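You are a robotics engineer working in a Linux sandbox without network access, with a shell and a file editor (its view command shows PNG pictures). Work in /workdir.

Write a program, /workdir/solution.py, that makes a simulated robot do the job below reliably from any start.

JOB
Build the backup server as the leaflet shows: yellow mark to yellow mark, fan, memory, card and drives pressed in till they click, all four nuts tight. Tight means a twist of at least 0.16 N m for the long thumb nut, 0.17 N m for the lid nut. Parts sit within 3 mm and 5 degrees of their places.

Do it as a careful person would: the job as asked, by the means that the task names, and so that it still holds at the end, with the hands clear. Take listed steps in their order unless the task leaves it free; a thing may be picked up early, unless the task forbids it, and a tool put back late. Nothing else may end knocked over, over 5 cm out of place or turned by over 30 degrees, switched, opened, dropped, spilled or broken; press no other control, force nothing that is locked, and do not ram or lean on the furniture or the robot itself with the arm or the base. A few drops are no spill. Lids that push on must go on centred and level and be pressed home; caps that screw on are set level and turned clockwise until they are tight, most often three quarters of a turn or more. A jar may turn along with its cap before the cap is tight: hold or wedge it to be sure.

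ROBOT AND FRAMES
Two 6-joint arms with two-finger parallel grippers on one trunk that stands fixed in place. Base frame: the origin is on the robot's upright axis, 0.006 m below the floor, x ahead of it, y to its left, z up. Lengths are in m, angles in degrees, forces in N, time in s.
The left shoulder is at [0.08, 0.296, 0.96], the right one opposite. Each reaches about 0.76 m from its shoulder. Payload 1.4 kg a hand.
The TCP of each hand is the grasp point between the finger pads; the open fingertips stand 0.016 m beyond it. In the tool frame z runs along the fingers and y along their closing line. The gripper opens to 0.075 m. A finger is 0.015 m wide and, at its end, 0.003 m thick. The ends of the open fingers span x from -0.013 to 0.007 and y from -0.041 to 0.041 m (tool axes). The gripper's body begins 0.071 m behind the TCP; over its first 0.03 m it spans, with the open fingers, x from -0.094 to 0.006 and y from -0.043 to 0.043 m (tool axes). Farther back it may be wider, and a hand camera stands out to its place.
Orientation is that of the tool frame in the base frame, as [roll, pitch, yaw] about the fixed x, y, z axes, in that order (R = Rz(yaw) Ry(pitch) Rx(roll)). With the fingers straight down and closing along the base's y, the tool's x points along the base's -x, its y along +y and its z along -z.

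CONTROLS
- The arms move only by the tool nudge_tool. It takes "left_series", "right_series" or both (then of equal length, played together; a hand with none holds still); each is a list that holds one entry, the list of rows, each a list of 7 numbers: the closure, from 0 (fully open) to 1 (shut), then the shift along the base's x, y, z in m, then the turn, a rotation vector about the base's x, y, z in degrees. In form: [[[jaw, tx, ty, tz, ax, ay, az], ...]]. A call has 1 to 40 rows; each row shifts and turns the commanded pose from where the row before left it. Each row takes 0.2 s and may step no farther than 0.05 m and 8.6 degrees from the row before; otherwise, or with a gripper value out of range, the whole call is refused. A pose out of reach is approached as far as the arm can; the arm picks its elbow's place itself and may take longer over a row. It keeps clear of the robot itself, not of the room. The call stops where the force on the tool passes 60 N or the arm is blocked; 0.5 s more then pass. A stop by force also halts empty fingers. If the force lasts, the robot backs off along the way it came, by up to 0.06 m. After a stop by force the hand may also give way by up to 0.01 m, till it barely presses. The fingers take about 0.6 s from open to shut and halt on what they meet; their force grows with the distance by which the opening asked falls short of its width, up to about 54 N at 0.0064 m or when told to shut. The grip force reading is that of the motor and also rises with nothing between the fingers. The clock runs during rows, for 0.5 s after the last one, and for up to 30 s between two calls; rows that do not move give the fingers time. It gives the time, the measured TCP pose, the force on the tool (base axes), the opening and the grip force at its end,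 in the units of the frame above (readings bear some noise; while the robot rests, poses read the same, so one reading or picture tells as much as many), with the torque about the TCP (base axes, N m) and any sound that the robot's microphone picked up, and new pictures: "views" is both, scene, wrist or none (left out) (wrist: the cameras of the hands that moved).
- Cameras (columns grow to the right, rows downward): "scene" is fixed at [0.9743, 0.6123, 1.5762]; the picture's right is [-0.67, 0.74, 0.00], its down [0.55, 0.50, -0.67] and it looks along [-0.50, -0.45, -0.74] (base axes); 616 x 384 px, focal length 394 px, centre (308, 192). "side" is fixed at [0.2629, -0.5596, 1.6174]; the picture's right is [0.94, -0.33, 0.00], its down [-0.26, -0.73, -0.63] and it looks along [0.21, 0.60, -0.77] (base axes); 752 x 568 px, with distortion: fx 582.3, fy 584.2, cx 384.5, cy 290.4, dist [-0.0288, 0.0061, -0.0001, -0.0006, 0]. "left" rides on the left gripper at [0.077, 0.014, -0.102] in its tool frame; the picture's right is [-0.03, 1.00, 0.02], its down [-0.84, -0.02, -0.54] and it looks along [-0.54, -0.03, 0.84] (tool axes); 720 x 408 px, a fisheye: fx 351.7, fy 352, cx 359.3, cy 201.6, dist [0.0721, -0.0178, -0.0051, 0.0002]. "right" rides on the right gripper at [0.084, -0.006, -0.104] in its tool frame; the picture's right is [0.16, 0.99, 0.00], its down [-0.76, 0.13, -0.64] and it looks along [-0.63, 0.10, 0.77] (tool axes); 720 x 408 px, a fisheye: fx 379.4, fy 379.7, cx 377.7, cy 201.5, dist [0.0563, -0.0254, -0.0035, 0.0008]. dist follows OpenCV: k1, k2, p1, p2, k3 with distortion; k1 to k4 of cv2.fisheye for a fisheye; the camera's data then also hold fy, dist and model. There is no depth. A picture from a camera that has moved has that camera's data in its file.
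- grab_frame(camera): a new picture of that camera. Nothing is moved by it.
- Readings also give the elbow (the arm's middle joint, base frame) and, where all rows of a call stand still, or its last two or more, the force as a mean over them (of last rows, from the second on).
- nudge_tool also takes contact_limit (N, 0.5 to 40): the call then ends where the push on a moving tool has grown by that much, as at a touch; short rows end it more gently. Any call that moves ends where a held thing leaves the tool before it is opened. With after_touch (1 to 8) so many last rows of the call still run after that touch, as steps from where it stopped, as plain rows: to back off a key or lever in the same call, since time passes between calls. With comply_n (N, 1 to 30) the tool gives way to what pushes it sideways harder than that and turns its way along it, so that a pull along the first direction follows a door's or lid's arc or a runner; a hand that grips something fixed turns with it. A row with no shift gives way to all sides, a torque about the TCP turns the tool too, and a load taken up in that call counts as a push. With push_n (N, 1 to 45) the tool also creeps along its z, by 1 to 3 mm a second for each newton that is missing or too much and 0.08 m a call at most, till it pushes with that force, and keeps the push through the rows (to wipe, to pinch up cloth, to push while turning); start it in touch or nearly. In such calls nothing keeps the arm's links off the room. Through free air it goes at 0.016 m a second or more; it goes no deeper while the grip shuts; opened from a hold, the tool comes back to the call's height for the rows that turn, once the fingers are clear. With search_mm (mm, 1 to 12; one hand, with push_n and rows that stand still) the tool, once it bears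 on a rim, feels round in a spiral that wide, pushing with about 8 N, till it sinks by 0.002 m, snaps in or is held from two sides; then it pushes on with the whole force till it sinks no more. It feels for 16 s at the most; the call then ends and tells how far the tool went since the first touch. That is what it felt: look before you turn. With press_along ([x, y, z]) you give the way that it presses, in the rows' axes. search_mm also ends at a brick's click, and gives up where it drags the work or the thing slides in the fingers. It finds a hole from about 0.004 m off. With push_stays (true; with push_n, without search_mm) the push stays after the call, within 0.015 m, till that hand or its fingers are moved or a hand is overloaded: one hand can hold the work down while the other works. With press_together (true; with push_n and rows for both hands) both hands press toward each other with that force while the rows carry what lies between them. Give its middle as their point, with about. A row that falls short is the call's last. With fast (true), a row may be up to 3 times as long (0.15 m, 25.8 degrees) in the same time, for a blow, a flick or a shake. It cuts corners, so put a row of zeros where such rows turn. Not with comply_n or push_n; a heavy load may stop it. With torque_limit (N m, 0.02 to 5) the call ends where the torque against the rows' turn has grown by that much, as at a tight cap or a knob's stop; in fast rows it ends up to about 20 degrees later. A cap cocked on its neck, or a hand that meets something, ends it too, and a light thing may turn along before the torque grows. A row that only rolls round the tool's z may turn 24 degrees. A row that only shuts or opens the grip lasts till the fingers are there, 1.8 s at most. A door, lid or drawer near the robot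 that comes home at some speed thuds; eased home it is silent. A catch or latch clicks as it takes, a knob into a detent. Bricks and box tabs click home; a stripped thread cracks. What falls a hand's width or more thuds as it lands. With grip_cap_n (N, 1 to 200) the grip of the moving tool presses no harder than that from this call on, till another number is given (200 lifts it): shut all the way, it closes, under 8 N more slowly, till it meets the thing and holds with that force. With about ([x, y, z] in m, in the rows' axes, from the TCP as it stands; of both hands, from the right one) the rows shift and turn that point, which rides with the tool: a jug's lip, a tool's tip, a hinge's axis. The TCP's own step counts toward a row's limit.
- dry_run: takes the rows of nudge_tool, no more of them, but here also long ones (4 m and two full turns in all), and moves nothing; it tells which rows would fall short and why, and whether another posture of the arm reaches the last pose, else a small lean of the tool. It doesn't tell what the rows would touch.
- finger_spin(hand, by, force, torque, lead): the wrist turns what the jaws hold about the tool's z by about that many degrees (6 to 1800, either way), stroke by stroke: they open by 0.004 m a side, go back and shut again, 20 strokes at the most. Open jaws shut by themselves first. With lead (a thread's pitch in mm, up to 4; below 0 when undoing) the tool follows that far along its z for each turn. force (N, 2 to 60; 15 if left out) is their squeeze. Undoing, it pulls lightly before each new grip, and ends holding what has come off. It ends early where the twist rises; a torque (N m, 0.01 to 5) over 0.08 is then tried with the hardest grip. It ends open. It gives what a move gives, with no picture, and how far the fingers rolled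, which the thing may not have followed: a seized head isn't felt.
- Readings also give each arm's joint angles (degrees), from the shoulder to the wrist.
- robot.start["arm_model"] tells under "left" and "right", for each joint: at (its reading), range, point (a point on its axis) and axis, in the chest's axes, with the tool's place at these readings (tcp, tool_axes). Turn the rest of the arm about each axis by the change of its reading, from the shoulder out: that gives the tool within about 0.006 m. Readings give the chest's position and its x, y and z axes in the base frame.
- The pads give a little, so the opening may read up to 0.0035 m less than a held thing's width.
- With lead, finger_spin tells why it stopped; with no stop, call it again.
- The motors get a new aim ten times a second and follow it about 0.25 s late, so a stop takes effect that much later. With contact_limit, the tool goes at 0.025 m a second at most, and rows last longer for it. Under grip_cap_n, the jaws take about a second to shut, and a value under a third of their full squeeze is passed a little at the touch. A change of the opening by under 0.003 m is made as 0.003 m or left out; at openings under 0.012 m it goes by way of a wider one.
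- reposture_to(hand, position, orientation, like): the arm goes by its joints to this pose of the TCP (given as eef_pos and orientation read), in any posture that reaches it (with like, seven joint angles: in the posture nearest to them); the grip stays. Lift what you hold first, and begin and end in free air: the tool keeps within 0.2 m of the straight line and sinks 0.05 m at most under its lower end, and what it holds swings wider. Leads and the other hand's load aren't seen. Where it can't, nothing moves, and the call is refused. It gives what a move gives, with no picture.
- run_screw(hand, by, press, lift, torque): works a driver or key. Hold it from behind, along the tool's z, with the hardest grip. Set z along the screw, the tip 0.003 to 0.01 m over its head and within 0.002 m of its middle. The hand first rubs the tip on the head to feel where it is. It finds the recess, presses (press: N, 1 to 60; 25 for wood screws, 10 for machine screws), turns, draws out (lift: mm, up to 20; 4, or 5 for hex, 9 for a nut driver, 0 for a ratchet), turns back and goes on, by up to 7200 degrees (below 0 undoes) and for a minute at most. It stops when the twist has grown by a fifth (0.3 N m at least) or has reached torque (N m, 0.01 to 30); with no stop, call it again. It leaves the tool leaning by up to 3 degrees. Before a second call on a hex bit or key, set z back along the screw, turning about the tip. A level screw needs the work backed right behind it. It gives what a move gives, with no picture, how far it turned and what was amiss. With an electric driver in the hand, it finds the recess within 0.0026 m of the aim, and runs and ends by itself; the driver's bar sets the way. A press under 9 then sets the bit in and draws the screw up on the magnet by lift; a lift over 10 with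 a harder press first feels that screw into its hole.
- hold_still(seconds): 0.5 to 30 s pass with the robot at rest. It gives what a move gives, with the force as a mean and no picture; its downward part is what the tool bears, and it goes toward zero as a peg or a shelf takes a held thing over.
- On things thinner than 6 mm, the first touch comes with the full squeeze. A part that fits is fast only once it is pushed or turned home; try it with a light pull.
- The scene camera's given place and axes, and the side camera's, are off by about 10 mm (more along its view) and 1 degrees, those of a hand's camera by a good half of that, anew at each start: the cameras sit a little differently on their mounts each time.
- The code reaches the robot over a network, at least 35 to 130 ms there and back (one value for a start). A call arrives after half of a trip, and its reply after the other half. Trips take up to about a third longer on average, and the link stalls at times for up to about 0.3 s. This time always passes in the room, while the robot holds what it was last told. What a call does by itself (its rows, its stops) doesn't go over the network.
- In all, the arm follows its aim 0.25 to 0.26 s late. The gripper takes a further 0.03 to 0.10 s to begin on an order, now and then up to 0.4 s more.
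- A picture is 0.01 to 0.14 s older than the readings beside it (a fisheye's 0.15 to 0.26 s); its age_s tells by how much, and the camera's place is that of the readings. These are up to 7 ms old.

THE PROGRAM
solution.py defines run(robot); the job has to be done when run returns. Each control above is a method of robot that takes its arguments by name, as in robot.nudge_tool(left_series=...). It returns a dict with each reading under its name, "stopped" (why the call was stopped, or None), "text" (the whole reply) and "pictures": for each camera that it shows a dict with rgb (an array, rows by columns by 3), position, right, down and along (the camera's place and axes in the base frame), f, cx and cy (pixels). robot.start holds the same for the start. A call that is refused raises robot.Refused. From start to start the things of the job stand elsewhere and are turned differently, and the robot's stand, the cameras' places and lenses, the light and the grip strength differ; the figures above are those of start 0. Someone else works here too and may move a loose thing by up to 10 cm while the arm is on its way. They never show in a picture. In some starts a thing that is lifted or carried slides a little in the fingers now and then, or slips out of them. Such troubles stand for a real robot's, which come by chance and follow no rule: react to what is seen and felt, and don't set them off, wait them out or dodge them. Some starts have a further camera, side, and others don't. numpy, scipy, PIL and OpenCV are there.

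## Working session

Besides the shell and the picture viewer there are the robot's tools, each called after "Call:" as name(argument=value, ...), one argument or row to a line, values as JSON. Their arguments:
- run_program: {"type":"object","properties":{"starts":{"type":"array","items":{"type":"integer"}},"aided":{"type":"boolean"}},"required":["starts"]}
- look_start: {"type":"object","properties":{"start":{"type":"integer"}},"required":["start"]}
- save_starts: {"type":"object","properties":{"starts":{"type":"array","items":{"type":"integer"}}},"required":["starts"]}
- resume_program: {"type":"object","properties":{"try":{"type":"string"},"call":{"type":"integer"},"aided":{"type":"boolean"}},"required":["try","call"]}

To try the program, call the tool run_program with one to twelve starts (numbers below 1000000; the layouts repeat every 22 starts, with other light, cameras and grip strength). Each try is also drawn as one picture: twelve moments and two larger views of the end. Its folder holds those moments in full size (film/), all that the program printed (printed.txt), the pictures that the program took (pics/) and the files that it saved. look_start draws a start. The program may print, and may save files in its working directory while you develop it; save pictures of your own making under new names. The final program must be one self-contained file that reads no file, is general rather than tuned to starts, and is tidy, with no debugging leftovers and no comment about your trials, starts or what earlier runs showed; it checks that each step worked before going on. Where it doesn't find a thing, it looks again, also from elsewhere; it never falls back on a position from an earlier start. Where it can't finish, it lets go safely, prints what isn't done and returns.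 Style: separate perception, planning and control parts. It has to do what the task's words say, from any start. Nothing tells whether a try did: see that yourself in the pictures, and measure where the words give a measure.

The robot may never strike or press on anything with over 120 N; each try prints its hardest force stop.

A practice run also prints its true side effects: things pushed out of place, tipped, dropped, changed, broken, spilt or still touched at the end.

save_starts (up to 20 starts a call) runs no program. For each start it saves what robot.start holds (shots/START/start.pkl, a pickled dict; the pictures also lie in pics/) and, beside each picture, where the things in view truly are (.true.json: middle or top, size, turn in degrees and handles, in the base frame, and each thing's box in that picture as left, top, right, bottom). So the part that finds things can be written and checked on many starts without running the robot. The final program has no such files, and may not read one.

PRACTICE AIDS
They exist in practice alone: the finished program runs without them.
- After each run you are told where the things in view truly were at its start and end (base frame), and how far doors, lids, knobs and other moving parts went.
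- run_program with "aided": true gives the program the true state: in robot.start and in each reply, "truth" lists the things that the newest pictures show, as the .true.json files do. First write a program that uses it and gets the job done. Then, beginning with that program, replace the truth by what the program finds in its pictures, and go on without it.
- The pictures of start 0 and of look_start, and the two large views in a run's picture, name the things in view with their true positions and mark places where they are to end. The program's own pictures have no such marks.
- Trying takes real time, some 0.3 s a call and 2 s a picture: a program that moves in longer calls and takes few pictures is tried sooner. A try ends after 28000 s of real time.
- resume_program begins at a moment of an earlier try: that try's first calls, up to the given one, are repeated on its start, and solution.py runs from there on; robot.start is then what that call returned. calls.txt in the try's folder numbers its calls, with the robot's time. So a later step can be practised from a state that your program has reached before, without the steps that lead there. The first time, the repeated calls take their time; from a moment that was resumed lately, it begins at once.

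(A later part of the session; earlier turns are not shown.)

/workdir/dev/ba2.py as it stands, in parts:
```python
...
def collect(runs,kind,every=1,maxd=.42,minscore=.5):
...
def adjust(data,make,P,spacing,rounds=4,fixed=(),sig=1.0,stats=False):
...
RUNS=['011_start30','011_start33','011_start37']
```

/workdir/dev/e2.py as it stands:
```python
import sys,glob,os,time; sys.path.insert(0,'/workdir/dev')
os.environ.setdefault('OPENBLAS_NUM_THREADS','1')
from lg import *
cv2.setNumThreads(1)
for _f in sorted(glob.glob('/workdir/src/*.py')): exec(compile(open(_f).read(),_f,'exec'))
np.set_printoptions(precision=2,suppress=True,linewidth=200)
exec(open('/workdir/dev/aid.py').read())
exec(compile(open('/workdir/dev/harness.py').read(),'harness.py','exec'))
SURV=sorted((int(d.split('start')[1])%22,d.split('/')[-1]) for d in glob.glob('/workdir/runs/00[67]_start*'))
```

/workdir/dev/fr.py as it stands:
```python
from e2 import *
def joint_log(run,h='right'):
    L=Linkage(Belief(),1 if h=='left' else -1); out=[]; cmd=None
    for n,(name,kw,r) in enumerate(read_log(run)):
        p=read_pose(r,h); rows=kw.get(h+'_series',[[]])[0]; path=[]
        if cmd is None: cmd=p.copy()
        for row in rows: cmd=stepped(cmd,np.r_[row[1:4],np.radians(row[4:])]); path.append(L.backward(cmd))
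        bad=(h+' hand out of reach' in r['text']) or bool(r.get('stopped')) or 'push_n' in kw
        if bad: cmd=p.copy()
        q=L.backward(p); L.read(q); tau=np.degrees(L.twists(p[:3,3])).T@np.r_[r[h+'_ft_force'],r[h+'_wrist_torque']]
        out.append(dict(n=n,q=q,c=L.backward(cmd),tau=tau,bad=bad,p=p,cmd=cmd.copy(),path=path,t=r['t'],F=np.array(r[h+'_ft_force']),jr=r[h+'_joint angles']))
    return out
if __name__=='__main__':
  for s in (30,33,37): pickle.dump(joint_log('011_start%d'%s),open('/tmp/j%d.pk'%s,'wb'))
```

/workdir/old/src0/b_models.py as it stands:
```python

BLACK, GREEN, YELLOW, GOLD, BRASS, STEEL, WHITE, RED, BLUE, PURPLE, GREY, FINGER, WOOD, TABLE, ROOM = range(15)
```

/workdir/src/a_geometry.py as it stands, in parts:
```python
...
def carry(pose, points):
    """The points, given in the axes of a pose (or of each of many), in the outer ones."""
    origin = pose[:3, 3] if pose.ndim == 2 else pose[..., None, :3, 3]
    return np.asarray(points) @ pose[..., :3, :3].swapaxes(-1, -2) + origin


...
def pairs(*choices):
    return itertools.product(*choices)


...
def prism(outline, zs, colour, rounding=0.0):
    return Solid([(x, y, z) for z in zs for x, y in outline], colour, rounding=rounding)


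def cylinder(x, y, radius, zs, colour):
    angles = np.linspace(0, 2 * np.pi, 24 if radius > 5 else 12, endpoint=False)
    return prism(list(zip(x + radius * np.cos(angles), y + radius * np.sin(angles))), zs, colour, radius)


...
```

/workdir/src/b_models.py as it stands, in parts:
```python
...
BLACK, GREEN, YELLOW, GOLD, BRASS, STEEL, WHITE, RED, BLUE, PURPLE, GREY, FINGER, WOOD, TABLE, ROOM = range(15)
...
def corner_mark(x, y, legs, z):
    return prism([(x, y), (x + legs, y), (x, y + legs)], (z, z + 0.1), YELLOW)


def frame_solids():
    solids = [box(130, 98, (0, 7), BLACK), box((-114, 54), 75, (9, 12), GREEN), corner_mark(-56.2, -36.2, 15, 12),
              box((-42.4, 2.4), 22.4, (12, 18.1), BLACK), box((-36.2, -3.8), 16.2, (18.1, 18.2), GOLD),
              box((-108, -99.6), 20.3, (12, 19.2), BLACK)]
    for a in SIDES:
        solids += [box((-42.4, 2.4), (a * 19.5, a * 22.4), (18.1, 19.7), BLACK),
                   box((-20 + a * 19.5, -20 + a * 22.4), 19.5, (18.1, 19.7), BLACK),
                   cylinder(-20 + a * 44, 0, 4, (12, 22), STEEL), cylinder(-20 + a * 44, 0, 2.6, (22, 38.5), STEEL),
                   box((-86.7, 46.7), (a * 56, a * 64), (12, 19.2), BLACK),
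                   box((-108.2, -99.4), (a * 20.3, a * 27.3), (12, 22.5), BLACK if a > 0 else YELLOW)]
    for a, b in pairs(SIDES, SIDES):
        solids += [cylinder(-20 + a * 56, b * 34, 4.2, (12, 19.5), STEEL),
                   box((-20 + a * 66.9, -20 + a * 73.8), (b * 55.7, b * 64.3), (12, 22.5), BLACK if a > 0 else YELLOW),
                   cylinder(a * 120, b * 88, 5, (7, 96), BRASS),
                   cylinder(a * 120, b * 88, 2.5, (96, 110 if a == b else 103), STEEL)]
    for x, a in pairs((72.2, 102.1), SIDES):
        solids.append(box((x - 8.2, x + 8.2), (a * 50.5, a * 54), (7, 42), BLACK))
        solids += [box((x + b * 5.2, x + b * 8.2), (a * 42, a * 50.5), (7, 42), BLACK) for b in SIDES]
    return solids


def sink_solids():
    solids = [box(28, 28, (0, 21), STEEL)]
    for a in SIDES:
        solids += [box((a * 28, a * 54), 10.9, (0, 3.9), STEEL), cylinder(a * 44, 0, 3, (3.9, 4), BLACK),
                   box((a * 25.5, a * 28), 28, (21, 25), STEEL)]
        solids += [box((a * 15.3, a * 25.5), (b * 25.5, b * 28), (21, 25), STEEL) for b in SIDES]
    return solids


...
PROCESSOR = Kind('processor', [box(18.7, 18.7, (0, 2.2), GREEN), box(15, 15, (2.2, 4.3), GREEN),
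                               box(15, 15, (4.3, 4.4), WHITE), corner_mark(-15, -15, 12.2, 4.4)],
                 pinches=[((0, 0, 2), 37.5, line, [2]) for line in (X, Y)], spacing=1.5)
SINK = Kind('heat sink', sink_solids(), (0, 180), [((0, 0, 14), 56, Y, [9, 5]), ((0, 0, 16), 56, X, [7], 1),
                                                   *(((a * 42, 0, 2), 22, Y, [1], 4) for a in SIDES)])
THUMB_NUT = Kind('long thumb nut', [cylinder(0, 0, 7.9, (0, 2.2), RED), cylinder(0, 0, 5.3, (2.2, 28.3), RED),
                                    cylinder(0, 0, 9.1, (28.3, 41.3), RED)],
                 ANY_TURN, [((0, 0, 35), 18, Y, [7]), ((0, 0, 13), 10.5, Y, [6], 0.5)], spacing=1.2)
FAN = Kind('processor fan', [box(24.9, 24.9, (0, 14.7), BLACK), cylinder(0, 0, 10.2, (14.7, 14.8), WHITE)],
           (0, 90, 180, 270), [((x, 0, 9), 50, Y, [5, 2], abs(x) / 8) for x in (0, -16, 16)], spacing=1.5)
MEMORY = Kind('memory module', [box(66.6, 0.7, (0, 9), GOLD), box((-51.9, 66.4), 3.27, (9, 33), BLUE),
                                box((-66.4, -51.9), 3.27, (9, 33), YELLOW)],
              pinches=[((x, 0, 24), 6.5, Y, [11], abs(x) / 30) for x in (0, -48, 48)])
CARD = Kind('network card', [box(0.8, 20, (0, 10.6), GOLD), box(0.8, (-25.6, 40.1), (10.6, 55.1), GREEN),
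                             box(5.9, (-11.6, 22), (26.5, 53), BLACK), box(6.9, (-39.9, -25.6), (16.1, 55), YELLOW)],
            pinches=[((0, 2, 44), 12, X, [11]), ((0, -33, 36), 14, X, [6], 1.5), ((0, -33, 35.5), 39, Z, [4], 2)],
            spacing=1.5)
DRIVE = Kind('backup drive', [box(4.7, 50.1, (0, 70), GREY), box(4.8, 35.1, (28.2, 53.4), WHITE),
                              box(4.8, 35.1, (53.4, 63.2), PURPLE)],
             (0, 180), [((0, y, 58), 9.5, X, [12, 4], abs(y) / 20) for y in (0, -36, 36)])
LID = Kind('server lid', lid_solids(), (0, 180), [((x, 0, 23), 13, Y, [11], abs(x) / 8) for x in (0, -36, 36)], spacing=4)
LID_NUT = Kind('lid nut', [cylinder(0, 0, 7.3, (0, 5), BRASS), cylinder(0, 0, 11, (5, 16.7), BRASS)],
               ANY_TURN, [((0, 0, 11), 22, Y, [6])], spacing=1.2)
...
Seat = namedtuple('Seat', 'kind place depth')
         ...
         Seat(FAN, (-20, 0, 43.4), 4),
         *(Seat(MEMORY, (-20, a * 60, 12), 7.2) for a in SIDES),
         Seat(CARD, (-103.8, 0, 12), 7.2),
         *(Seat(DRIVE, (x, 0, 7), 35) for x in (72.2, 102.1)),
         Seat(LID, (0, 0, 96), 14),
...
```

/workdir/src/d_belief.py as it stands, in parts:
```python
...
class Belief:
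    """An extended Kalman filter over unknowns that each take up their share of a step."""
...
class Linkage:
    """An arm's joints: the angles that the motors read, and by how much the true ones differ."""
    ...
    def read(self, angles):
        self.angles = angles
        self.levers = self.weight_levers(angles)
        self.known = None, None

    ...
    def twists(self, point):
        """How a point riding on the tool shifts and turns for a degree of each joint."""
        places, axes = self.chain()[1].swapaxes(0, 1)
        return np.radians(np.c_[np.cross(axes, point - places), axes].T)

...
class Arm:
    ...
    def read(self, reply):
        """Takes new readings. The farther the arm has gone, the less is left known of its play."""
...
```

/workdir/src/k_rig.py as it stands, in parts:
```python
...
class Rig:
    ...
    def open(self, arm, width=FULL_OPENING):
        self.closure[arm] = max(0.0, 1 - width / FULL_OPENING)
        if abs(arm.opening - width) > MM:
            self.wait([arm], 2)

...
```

```bash
cd /workdir; python - <<'E'
p='src/b_models.py'; s=open(p).read()
a=s.index('def frame_solids'); b=s.index('def sink_solids')
s=s[:a]+'''def frame_solids():
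    solids = [box(130, 98, (2, 7), BLACK), box((-114, 54), 75, (7, 11.4), BLACK), box((-114, 54), 75, (11.4, 12), GREEN),
              corner_mark(-56, -36, 14.2, 12), box((-42.35, 2.35), 22.35, (12, 18), BLACK),
              box((-36, -4), 16, (18, 18.1), GOLD), box((-107.1, -98.9), 20.3, (12, 19.1), BLACK)]
    for a in SIDES:
        solids += [box((-42.35, 2.35), (a * 19.3, a * 22.35), (18, 19.5), BLACK),
                   box((-20 + a * 19.3, -20 + a * 22.35), 19.3, (18, 19.5), BLACK),
                   cylinder(-20 + a * 44, 0, 4, (12, 22), STEEL), cylinder(-20 + a * 44, 0, 2.5, (22, 37.2), STEEL),
                   box((-86.8, 46.8), (a * 55.9, a * 64.1), (12, 19.1), BLACK),
                   box((-107, -99), (a * 20.3, a * 27.3), (12, 22.1), BLACK if a > 0 else YELLOW)]
    for a, b in pairs(SIDES, SIDES):
        solids += [cylinder(-20 + a * 56, b * 34, 3.9, (12, 19.9), STEEL),
                   box((-20 + a * 66.8, -20 + a * 73.7), (b * 56, b * 64), (12, 22.1), BLACK if a > 0 else YELLOW),
                   cylinder(a * 120, b * 88, 4.9, (7, 96), BRASS),
                   cylinder(a * 120, b * 88, 2.45, (96, 109.6 if a == b else 103), STEEL)]
    for x, a in pairs((72, 102), SIDES):
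        solids.append(box((x - 8, x + 8), (a * 50.5, a * 54), (7, 42), BLACK))
        solids += [box((x + b * 5.1, x + b * 8), (a * 42.2, a * 50.5), (7, 42), BLACK) for b in SIDES]
    return solids


'''+s[b:]
s=s.replace("Seat(CARD, (-103.8, 0, 12), 7.2)","Seat(CARD, (-103, 0, 12), 10)").replace("(-20, a * 60, 12), 7.2)","(-20, a * 60, 12), 10)").replace("Seat(DRIVE, (x, 0, 7), 35) for x in (72.2, 102.1)","Seat(DRIVE, (x, 0, 12), 30) for x in (72, 102)")
open(p,'w').write(s)
E
cd dev; cat > ba_parts.py <<'E'
from ba2 import *
def cyl(r,zs,c): return prism([(r*np.cos(t),r*np.sin(t)) for t in np.arange(24)*np.pi/12],zs,c)
def sink(w,h,e,ew,et,ri,rt,rx):
    S=[box(w,w,(0,h),STEEL)]
    for a in SIDES:
        S+=[box((a*w,a*e),ew,(0,et),STEEL),cylinder(a*44,0,3,(et,et+.1),BLACK),box((a*ri,a*w),w,(h,rt),STEEL)]+[box((a*rx,a*ri),(b*ri,b*w),(h,rt),STEEL) for b in SIDES]
    return S
def lid(x,y,t,bx,by,b0,b1,lx,ly,sw,s0,s1):
    S=[box(x,y,(0,t),WHITE),box(bx,by,(b0,b1),BLACK)]
    for a in SIDES: S+=[box((a*lx,a*bx),ly,(t,b0),BLACK)]+[box((k-sw,k+sw),(a*s0,a*s1),(t,t+.1),BLACK) for k in range(-90,91,10)]
    return S
J={MEMORY:(lambda l,t,z1,L,w,h,y:[box(l,t,(0,z1),GOLD),box((y,L),w,(z1,h),BLUE),box((-L,y),w,(z1,h),YELLOW)],dict(l=66.6,t=.7,z1=9,L=66.4,w=3.27,h=33,y=-51.9),2),
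CARD:(lambda t,l,z1,y0,y1,h,cw,c0,c1,cz0,cz1,yw,y2,yz0,yz1:[box(t,l,(0,z1),GOLD),box(t,(y0,y1),(z1,h),GREEN),box(cw,(c0,c1),(cz0,cz1),BLACK),box(yw,(y2,y0),(yz0,yz1),YELLOW)],dict(t=.8,l=20,z1=10.6,y0=-25.6,y1=40.1,h=55.1,cw=5.9,c0=-11.6,c1=22,cz0=26.5,cz1=53,yw=6.9,y2=-39.9,yz0=16.1,yz1=55),1.5),
DRIVE:(lambda w,l,h,k,z0,z1,z2:[box(w,l,(0,h),GREY),box(w+.1,k,(z0,z1),WHITE),box(w+.1,k,(z1,z2),PURPLE)],dict(w=4.7,l=50.1,h=70,k=35.1,z0=28.2,z1=53.4,z2=63.2),2),
FAN:(lambda w,h,r,hz:[box(w,w,(0,h),BLACK),cyl(r,(h,h+abs(hz)),WHITE)],dict(w=24.9,h=14.7,r=10.2,hz=.1),1.5),
PROCESSOR:(lambda w,t,c,h,l:[box(w,w,(0,t),GREEN),box(c,c,(t,h),GREEN),box(c,c,(h,h+.1),WHITE),corner_mark(-c,-c,l,h+.1)],dict(w=18.7,t=2.2,c=15,h=4.3,l=12.2),1.5),
THUMB_NUT:(lambda r0,z0,r1,z1,r2,h:[cyl(r0,(0,z0),RED),cyl(r1,(z0,z1),RED),cyl(r2,(z1,h),RED)],dict(r0=7.9,z0=2.2,r1=5.3,z1=28.3,r2=9.1,h=41.3),1.2),
LID_NUT:(lambda r0,z0,r1,h:[cyl(r0,(0,z0),BRASS),cyl(r1,(z0,h),BRASS)],dict(r0=7.3,z0=5,r1=11,h=16.7),1.2),
SINK:(sink,dict(w=28,h=21,e=54,ew=10.9,et=3.9,ri=25.5,rt=25,rx=15.3),2),
LID:(lid,dict(x=130,y=98,t=4,bx=45.2,by=6.5,b0=17.8,b1=29.9,lx=34.5,ly=5.6,sw=1.75,s0=33.2,s1=76.8),4)}
for K,(mk,P,sp) in J.items():
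    print('==',K.name); data=collect(RUNS,K,2,.33 if K is not LID else .4,.55); adjust(data,mk,P,sp,3,stats=K in(FAN,SINK,MEMORY,CARD,DRIVE,PROCESSOR),sig=.5)
E
time python ba_parts.py | grep -v "^1 "
```

```text
== memory module
0 115 score 0.837
2 115 score 0.833
l=66.70(+0.10~0.24) t=0.82(+0.12~0.12) z1=8.83(-0.17~0.15) L=66.06(-0.34~0.22) w=3.14(-0.13~0.02) h=33.02(+0.02~0.19) y=-52.22(-0.32~0.19)
   BLACK YELLOW 0.02 found 0.96 in 0.89
   BLACK BLUE 0.08 found 0.91 in 0.82
   GREEN YELLOW 0.01 found 0.95 in 0.95
   GREEN BLUE 0.08 found 0.97 in 0.91
   YELLOW GOLD 0.02 found 0.95 in 0.89
   YELLOW BLUE 0.07 found 0.94 in 0.89
   YELLOW WOOD 0.06 found 0.98 in 0.83
   YELLOW TABLE 0.03 found 0.94 in 0.90
   GOLD BLUE 0.14 found 0.96 in 0.95
   GOLD WOOD 0.08 found 0.65 in 0.58
   RED BLUE 0.01 found 1.00 in 1.00
   BLUE FINGER 0.04 found 0.84 in 0.74
   BLUE WOOD 0.28 found 0.94 in 0.91
   BLUE TABLE 0.07 found 0.89 in 0.74
== network card
0 50 score 0.794
2 50 score 0.809
t=0.79(-0.01~0.02) l=20.30(+0.30~0.18) z1=10.36(-0.24~0.22) y0=-23.84(+1.76~0.22) y1=40.24(+0.14~0.26) h=55.26(+0.16~0.25) cw=6.00(+0.10~0.04) c0=-12.11(-0.51~0.18) c1=22.03(+0.03~0.20) cz0=26.38(-0.12~0.22) cz1=52.85(-0.15~0.24) yw=6.92(+0.02~0.04) y2=-40.31(-0.41~0.25) yz0=16.20(+0.10~0.23) yz1=54.95(-0.05~0.24)
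   BLACK GREEN 0.25 found 0.86 in 0.83
   BLACK YELLOW 0.13 found 0.98 in 0.88
   BLACK GREY 0.01 found 0.26 in 0.22
   BLACK FINGER 0.11 found 0.96 in 0.87
   BLACK WOOD 0.04 found 0.92 in 0.61
   GREEN YELLOW 0.11 found 0.89 in 0.69
   GREEN GOLD 0.02 found 0.94 in 0.94
   GREEN BRASS 0.02 found 0.85 in 0.72
   GREEN WOOD 0.06 found 0.83 in 0.80
   GREEN TABLE 0.04 found 0.99 in 0.87
   YELLOW WOOD 0.08 found 0.92 in 0.77
   YELLOW TABLE 0.06 found 0.99 in 0.92
   GOLD WOOD 0.01 found 0.78 in 0.74
== backup drive
0 52 score 0.785
2 52 score 0.794
w=4.86(+0.16~0.04) l=50.56(+0.46~0.25) h=69.95(-0.05~0.27) k=35.45(+0.35~0.19) z0=27.51(-0.69~0.20) z1=53.23(-0.17~0.24) z2=63.02(-0.18~0.38)
   BLACK GREY 0.18 found 0.99 in 0.94
   GREEN GREY 0.02 found 1.00 in 1.00
   BRASS GREY 0.01 found 0.99 in 0.97
   WHITE PURPLE 0.11 found 1.00 in 0.98
   WHITE GREY 0.17 found 0.82 in 0.66
   PURPLE GREY 0.02 found 1.00 in 0.88
   GREY FINGER 0.06 found 0.97 in 0.82
   GREY WOOD 0.20 found 0.86 in 0.83
   GREY TABLE 0.23 found 0.62 in 0.58
== processor fan
0 124 score 0.697
2 124 score 0.707
w=24.72(-0.18~0.12) h=15.19(+0.49~0.09) r=10.48(+0.28~0.05) hz=-0.09(-0.19~0.04)
   BLACK GREEN 0.15 found 0.52 in 0.40
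   BLACK BRASS 0.01 found 0.60 in 0.36
   BLACK STEEL 0.25 found 0.95 in 0.73
   BLACK WHITE 0.35 found 0.97 in 0.81
   BLACK RED 0.02 found 0.69 in 0.41
   BLACK BLUE 0.04 found 0.69 in 0.61
   BLACK FINGER 0.06 found 0.99 in 0.82
   BLACK WOOD 0.05 found 0.93 in 0.78
   BLACK TABLE 0.05 found 0.83 in 0.71
== processor
0 15 score 0.925
2 15 score 0.966
w=18.77(+0.07~0.20) t=1.73(-0.47~0.21) c=15.01(+0.01~0.16) h=3.34(-0.96~0.12) l=12.52(+0.32~0.17)
   BLACK GREEN 0.08 found 1.00 in 0.99
   GREEN YELLOW 0.09 found 1.00 in 0.95
   GREEN GOLD 0.03 found 0.97 in 0.97
   GREEN WHITE 0.38 found 1.00 in 0.96
   GREEN FINGER 0.02 found 1.00 in 0.62
   GREEN WOOD 0.34 found 1.00 in 0.99
   YELLOW WHITE 0.06 found 0.97 in 0.97
== long thumb nut
0 157 score 0.898
2 157 score 0.896
r0=7.83(-0.07~0.04) z0=1.77(-0.43~0.11) r1=5.33(+0.03~0.03) z1=29.25(+0.95~0.18) r2=8.87(-0.23~0.04) h=41.90(+0.60~0.20)
== lid nut
0 42 score 0.839
2 42 score 0.839
r0=7.02(-0.28~0.31) z0=5.15(+0.15~0.27) r1=10.96(-0.04~0.07) h=16.54(-0.16~0.28)
== heat sink
0 177 score 0.846
2 177 score 0.868
w=28.01(+0.01~0.02) h=19.92(-1.08~0.06) e=53.52(-0.48~0.05) ew=10.88(-0.02~0.02) et=3.36(-0.54~0.06) ri=25.45(-0.05~0.04) rt=24.08(-0.92~0.05) rx=15.14(-0.16~0.05)
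   BLACK STEEL 0.15 found 0.96 in 0.82
   GREEN STEEL 0.72 found 0.99 in 0.87
   STEEL FINGER 0.05 found 0.89 in 0.74
   STEEL WOOD 0.01 found 0.96 in 0.84
   STEEL TABLE 0.05 found 0.98 in 0.88
== server lid
0 83 score 0.930
2 83 score 0.936
x=130.03(+0.03~0.07) y=98.00(-0.00~0.09) t=3.03(-0.97~0.08) bx=45.41(+0.21~0.08) by=6.48(-0.02~0.06) b0=16.72(-1.08~0.12) b1=29.03(-0.87~0.12) lx=34.59(+0.09~0.11) ly=5.58(-0.02~0.07) sw=1.83(+0.08~0.03) s0=33.23(+0.03~0.07) s1=76.88(+0.08~0.08)
real	1m29.735s
user	1m28.503s
sys	0m1.143s
```

```bash
cd /workdir; sed -n 1,37p dev/x2.py | cut -c1-200; grep -n -i "block\|stopped" runs/010_start15/say.txt runs/009*/say.txt runs/011*/say.txt | cut -c1-420
```

```text
from x1 import *
@guarded
def run(robot):
    j=Job(robot); sc=j.scene; rig=j.rig; L,R=sc.arms
    z=[t for t in D.truth if t['name']=='server frame'][0]['foot_top_z'][0]
    def goto(a,P): rig.swing({a:[a.linkage.angles,a.linkage.backward(P)]})
    def short(r): return ' '.join(l for l in r['text'].split('\n') if not l.startswith(('t:','left_','right_','left joints allow','right joints allow','chest')))[:260]
    # handover closeness
    def tool(p,zdir,xdir):
        P=shift(*p); zz=unit(np.array(zdir,float)); yy=unit(np.cross(zz,xdir)); P[:3,:3]=np.array([np.cross(yy,zz),yy,zz]).T; return P
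    c=np.array([.40,0,.95])
    for name,(lz,lx),(rz,rx) in (('opp',((.4,-1,-.3),(0,0,1)),((.4,1,-.3),(0,0,1))),('v90',((.2,-.7,-.7),(-1,0,0)),((.2,.7,-.7),(-1,0,0))),('v90b',((.2,-.7,-.7),(-.3,1,0)),((.2,.7,-.7),(-1,0,0))),('op
        A=tool(c,lz,lx); B=tool(c,rz,rx)
        say(name,L.linkage.backward(A),R.linkage.backward(B))
        if not np.isfinite(strain(L,A,0)+strain(R,B,0)+strain(R,B@shift(z=-.1),0)): continue
        rig.closure[L]=.85; rig.closure[R]=.6
        goto(R,B@shift(z=-.12)); goto(L,A)
        r=rig.line(R,B@shift(z=-.039),.004)
        S=[arm_spheres(a,a.linkage.angles[None],a.opening)[0] for a in sc.arms]
        d=norm(S[0][:,None,:3]-S[1][:,:3])-S[0][:,None,3]-S[1][:,3]; say(' reached',sb(B,R.tool.pose),'gap',d.min())
        rig.line(R,B@shift(z=-.12))
    goto(L,polar_pose(L,-35,.25,.99))
    rig.closure[R]=1.
    for az,r,roll in((45,.38,0),(47,.44,90)):
        P=polar_pose(R,az,r,z+.2,0,0,roll); goto(R,raised(R,polar_pose(R,az,r,z,0,0,roll),.18)); rig.line(R,polar_pose(R,az,r,z+.04,0,0,roll))
        rig.play({R:[[0,0,-.004,0,0,0]]*12},contact_limit=3); say('touch',D.n,R.reading[2,3]-z,R.force)
        rig.play({R:[[0,0,.004,0,0,0]]}); P0=R.reading
        def st(*v):
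            v=np.array(v)*np.repeat([MM,np.pi/180],3); rig.play({R:[v/2]*2+[0*v]*4}); say(D.n,sb(P0,R.reading),D.last['right_mean force'],D.last['right_wrist_torque'])
        for d in(2,2,2,2,2,4,8): st(0,0,-d,0,0,0)
        for k,m in((0,8),(1,8),(5,4),(3,3),(4,3)):
            for f in(1,-2,1): st(*np.eye(6)[k]*m*f)
        st(0,0,-15,0,0,0); st(0,0,40,0,0,0); P0=R.reading
        for f in(5,15,35):
            rig.wait(R,15,push_n=f,push_stays=True); say('push',f,D.n,sb(P0,R.reading),D.last['right_mean force'],R.force,D.last['right_wrist_torque'])
        st(0,0,5,0,0,0); st(0,0,10,0,0,0); st(0,0,20,0,0,0); st(0,0,40,0,0,0)
        rig.line(R,raised(R,polar_pose(R,az,r,z,0,0,roll),.18))
runs/010_start15/say.txt:8:   #16 nudge_tool stopped in row 2 (right hand): the force on the tool changed by as much as was asked; the commanded pose now lies on the row's line, as far along as the tool got | 
runs/010_start15/say.txt:41:   #52 nudge_tool stopped in row 2 (right hand): the force on the tool changed by as much as was asked; the commanded pose now lies on the row's line, as far along as the tool got | 
runs/009_start15/say.txt:77:   #149 finger_spin the arm has no room for the strokes | fingers rolled: 173.0 / strokes: 5 / stopped: the arm has no room for the strokes
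runs/009_start15/say.txt:80:   #151 finger_spin the arm has no room for the strokes | fingers rolled: 3.0 / strokes: 3 / stopped: the arm has no room for the strokes
runs/009_start15/say.txt:108:   #196 finger_spin the grip shut on nothing | fingers rolled: 0.0 / strokes: 0 / stopped: the grip shut on nothing
runs/009_start15/say.txt:111:   #198 finger_spin the jaws are shut, and hold nothing | fingers rolled: 0.0 / strokes: 0 / stopped: the jaws are shut, and hold nothing
runs/009_start15/say.txt:114:   #200 finger_spin the jaws are shut, and hold nothing | fingers rolled: 0.0 / strokes: 0 / stopped: the jaws are shut, and hold nothing
runs/009_start15/say.txt:190:   #334 nudge_tool stopped in row 4 (right hand): the arm was blocked (hand on something outside); the commanded pose is now the measured one | stops so far: 1 / stopped in row 4 (right hand): the arm was blocked (hand on something outside); the commanded pose is now the measured one
runs/009_start15/say.txt:384:   #463 nudge_tool stopped in row 6 (left hand): the held thing left the tool; the commanded pose is now the measured one | stops so far: 1 / stopped in row 6 (left hand): the held thing left the tool; the commanded pose is now the measured one
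runs/009_start15/say.txt:475:   #521 finger_spin the grip shut on nothing | heard: thud / stops so far: 1 / fingers rolled: 180.0 / strokes: 2 / stopped: the grip shut on nothing
runs/009_start15/say.txt:479:   #523 finger_spin the arm has no room for the strokes | stops so far: 1 / fingers rolled: 3.0 / strokes: 3 / stopped: the arm has no room for the strokes
runs/009_start15/say.txt:483:   #525 finger_spin the grip shut on nothing | stops so far: 1 / fingers rolled: 2.0 / strokes: 2 / stopped: the grip shut on nothing
runs/009_start15/say.txt:538:   #557 finger_spin the arm has no room for the strokes | stops so far: 1 / fingers rolled: 103.0 / strokes: 5 / stopped: the arm has no room for the strokes
runs/009_start15/say.txt:542:   #559 finger_spin the arm has no room for the strokes | stops so far: 1 / fingers rolled: 3.0 / strokes: 3 / stopped: the arm has no room for the strokes
runs/009_start33/say.txt:79:   #149 finger_spin the grip shut on nothing | fingers rolled: 190.0 / strokes: 2 / stopped: the grip shut on nothing
runs/009_start33/say.txt:82:   #151 finger_spin the arm has no room for the strokes | fingers rolled: 3.0 / strokes: 3 / stopped: the arm has no room for the strokes
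runs/009_start33/say.txt:85:   #153 finger_spin the arm has no room for the strokes | fingers rolled: 3.0 / strokes: 3 / stopped: the arm has no room for the strokes
runs/009_start33/say.txt:110:   #192 finger_spin the grip shut on nothing | fingers rolled: 190.0 / strokes: 3 / stopped: the grip shut on nothing
runs/009_start33/say.txt:113:   #194 finger_spin the jaws are shut, and hold nothing | fingers rolled: 0.0 / strokes: 0 / stopped: the jaws are shut, and hold nothing
runs/009_start33/say.txt:116:   #196 finger_spin the jaws are shut, and hold nothing | fingers rolled: 0.0 / strokes: 0 / stopped: the jaws are shut, and hold nothing
runs/009_start37/say.txt:72:   #145 nudge_tool stopped in row 5 (right hand): it sank and bears again, or is held from two sides; the commanded pose is now the measured one | the right tool went since the first touch: [0.0, 0.0006, -0.0053] / stopped in row 5 (right hand): it sank and bears again, or is held from two sides; the commanded pose is now the measured one
runs/009_start37/say.txt:77:   #147 finger_spin the arm has no room for the strokes | fingers rolled: 163.0 / strokes: 5 / stopped: the arm has no room for the strokes
runs/009_start37/say.txt:80:   #149 finger_spin the grip shut on nothing | fingers rolled: 1.0 / strokes: 1 / stopped: the grip shut on nothing
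runs/009_start37/say.txt:83:   #151 finger_spin the grip shut on nothing | fingers rolled: 0.0 / strokes: 0 / stopped: the grip shut on nothing
runs/009_start37/say.txt:108:   #192 finger_spin the grip shut on nothing | fingers rolled: 170.0 / strokes: 2 / stopped: the grip shut on nothing
runs/009_start37/say.txt:111:   #194 finger_spin the jaws are shut, and hold nothing | fingers rolled: 0.0 / strokes: 0 / stopped: the jaws are shut, and hold nothing
runs/009_start37/say.txt:114:   #196 finger_spin the jaws are shut, and hold nothing | fingers rolled: 0.0 / strokes: 0 / stopped: the jaws are shut, and hold nothing
runs/009_start37/say.txt:178:   #321 nudge_tool stopped in row 5 (right hand): it sank and bears again, or is held from two sides; the commanded pose is now the measured one | the right tool went since the first touch: [0.0017, -0.0006, -0.0076] / stopped in row 5 (right hand): it sank and bears again, or is held from two sides; the commanded pose is now the measured one
runs/009_start37/say.txt:293:   #522 finger_spin the grip shut on nothing | heard: thud / fingers rolled: 190.0 / strokes: 2 / stopped: the grip shut on nothing
runs/009_start37/say.txt:296:   #524 finger_spin the jaws are shut, and hold nothing | fingers rolled: 0.0 / strokes: 0 / stopped: the jaws are shut, and hold nothing
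runs/009_start37/say.txt:299:   #526 finger_spin the jaws are shut, and hold nothing | fingers rolled: 0.0 / strokes: 0 / stopped: the jaws are shut, and hold nothing
runs/011_start33/say.txt:294:   #1192 nudge_tool stopped in row 8 (right hand): the force on the tool passed its limit at 65 N (the readings are from after the stop); the commanded pose is now the measured one | 
runs/011_start37/say.txt:293:   #1045 nudge_tool stopped in row 7 (right hand): the force on the tool passed its limit at 60 N (the readings are from after the stop); the commanded pose is now the measured one | 
```

```bash
cd /workdir/dev; python - <<'E'
from fr import *
J=joint_log('010_start15'); L=Linkage(Belief(),-1)
for a,b in((17,41),(53,77)):
    e0=J[a]['c']-J[a]['q']
    for x in J[a+6:b]:
        L.read(x['q']); T=np.degrees(L.twists(carry(x['p'],[0,0,.016])))[:3]; e=x['c']-x['q']-e0
        F=np.linalg.solve(T[:,:3].T,1.4*e[:3]); print(x['n'],'e',e.round(1),'F',F.round(1),'tau45',(T.T@F)[3:5],'rep',-x['F'])
E
```

```text
23 e [ 0.   0.4  0.7 -0.4  0.   0. ] F [-1.7 -1.6 -0.2] tau45 [ 0.6  -0.01] rep [-0.8  0.4 -1. ]
24 e [-0.   0.2  0.9 -0.8  0.  -0. ] F [-2.7 -2.9  1.3] tau45 [1.08 0.02] rep [-0.   0.1 -0.3]
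25 e [-0.3  0.4  0.1 -0.1  0.  -0.4] F [ 1.3 -0.5 -2. ] tau45 [-0.23  0.22] rep [ 1.6  1.4 -0.5]
26 e [ 0.1  0.   0.2 -0.1  0.   0.2] F [-0.8 -0.3  0.3] tau45 [ 0.22 -0.07] rep [-1.4 -1.4  1.3]
27 e [-0.3  0.8 -0.1  0.2  0.  -0.2] F [ 2.6  0.9 -4.4] tau45 [-0.82  0.21] rep [ 2.6  1.2 -1.1]
28 e [ 0.   0.7 -0.3  0.4 -0.   0.1] F [ 2.1  2.4 -4.3] tau45 [-1.   -0.03] rep [1.3 3.4 0.3]
29 e [-0.2 -0.1  0.3 -0.2 -0.  -0.2] F [-0.7 -1.7  1.2] tau45 [0.48 0.13] rep [-2.3 -1.9  0.8]
30 e [-0.   0.9 -0.1  0.2  0.   0.1] F [ 1.8  1.7 -4.8] tau45 [-0.85  0.01] rep [ 1.2  2.4 -0.2]
31 e [ 0.   0.7 -0.2  0.3  0.  -0.2] F [ 1.7  1.8 -4.1] tau45 [-0.81 -0.02] rep [ 0.8  1.5 -0.1]
32 e [-0.2  0.4  0.3 -0.1  0.   0.5] F [ 0.  -0.8 -1. ] tau45 [0.1  0.11] rep [ 0.3  0.5 -0.1]
33 e [ 0.   0.4  0.1  0.1  0.  -0.3] F [ 0.2  0.3 -1.6] tau45 [-0.17 -0.01] rep [-0.6 -1.3 -0. ]
34 e [-0.3  0.   0.1 -0.  -0.4 -0.2] F [ 0.4 -1.1  0.2] tau45 [0.13 0.19] rep [-2.4 -1.8  0.6]
35 e [-0.1  0.5 -0.1  0.2 -0.1  0.1] F [ 1.3  0.8 -2.9] tau45 [-0.53  0.05] rep [ 1.1  2.3 -0.5]
36 e [-0.2 -0.3  0.6 -0.4 -0.4 -0.2] F [-1.8 -2.8  2.9] tau45 [0.96 0.14] rep [-1.4 -2.4  0.7]
37 e [-0.2  0.4  0.5 -0.4 -0.3  0.1] F [-0.5 -1.5 -0.8] tau45 [0.32 0.14] rep [ 2.9  2.5 -0.3]
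38 e [ 0.1 -0.1  0.5 -0.2  0.3  0.5] F [-2.1 -1.6  2.1] tau45 [ 0.74 -0.06] rep [-2.5 -2.   0.3]
39 e [-0.4  0.5  0.2 -0.1 -0.5 -0.1] F [ 1.3 -0.6 -2.4] tau45 [-0.23  0.25] rep [ 2.5  1.  -1.3]
40 e [-0.3  1.2  0.6 -1.1 -0.5 -0.1] F [ 0.5 -1.1 -4.2] tau45 [-0.08  0.19] rep [ 0.6  0.7 -4.8]
59 e [-0.1  0.7  0.6 -0.7  0.1 -0.1] F [-0.6 -0.9 -1.7] tau45 [ 0.27 -0.06] rep [-0.8  0.1 -0.9]
60 e [-0.1  0.6  0.8 -0.7  0.  -0.1] F [-1.4 -1.8 -0.9] tau45 [ 0.58 -0.04] rep [-0.2 -0.  -0.7]
61 e [-0.3  0.7 -0.1 -0.2 -0.  -0.3] F [ 2.6  1.5 -3.8] tau45 [-0.72  0.04] rep [1.4 3.4 0.1]
62 e [ 0.  -0.2  0.6 -0.7  0.   0.2] F [-2.6 -2.8  2.7] tau45 [0.99 0.02] rep [-2.1 -2.1  0.2]
63 e [-0.4  0.7 -0.  -0.3 -0.  -0.3] F [ 2.4  0.7 -3.3] tau45 [-0.53  0.14] rep [ 1.4  1.1 -0. ]
64 e [-0.1  0.8  0.1 -0.3  0.   0.1] F [ 1.4  1.2 -3.4] tau45 [-0.48 -0.08] rep [ 1.7  2.5 -0.4]
65 e [-0.2 -0.   0.6 -0.8  0.  -0.3] F [-1.9 -2.7  1.7] tau45 [0.84 0.1 ] rep [-1.5 -2.8  0.8]
66 e [ 0.2  0.8  0.2 -0.4  0.   0.3] F [ 0.3  1.2 -3.2] tau45 [-0.3  -0.22] rep [ 1.   2.3 -1.3]
67 e [ 0.   0.2  0.3 -0.3 -0.  -0.1] F [-0.8 -0.8 -0.2] tau45 [ 0.29 -0.03] rep [-1.1 -2.4  0.5]
68 e [ 0.   0.8  0.1 -0.3  0.   0.3] F [ 1.2  1.3 -3.5] tau45 [-0.48 -0.12] rep [2.1 2.2 0.8]
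69 e [ 0.   0.2  0.4 -0.3 -0.  -0.4] F [-1.3 -1.3  0.4] tau45 [ 0.47 -0.02] rep [ 0.1 -2.1  1.2]
70 e [-0.2 -0.2  0.7 -0.8 -0.2 -0.3] F [-2.4 -3.6  2.8] tau45 [1.1  0.17] rep [-1.2 -2.3  0.6]
71 e [ 0.1  1.  -0.4  0.2  0.2  0.2] F [ 3.1  3.7 -5.6] tau45 [-1.32 -0.22] rep [ 1.2  2.7 -1.2]
72 e [-0.3 -0.2  0.7 -0.9 -0.4 -0.4] F [-2.2 -3.8  3. ] tau45 [1.14 0.24] rep [-2.6 -2.5  1.3]
73 e [-0.3  0.9  0.2 -0.2 -0.4 -0.5] F [ 1.7  0.6 -3.7] tau45 [-0.43  0.03] rep [ 2.4  1.9 -0.7]
74 e [ 0.2 -0.   0.4 -0.7  0.5  0.3] F [-1.9 -1.   1. ] tau45 [ 0.49 -0.11] rep [-2.8 -2.1  1. ]
75 e [-0.3  0.7  0.1 -0.2 -0.3 -0.2] F [ 1.7  0.5 -3.1] tau45 [-0.38  0.06] rep [ 2.   1.1 -0.3]
76 e [-0.3  1.   0.7 -1.2 -0.2 -0.2] F [ 0.2 -1.2 -2.9] tau45 [0.21 0.03] rep [ 1.3 -0.3 -4. ]
```

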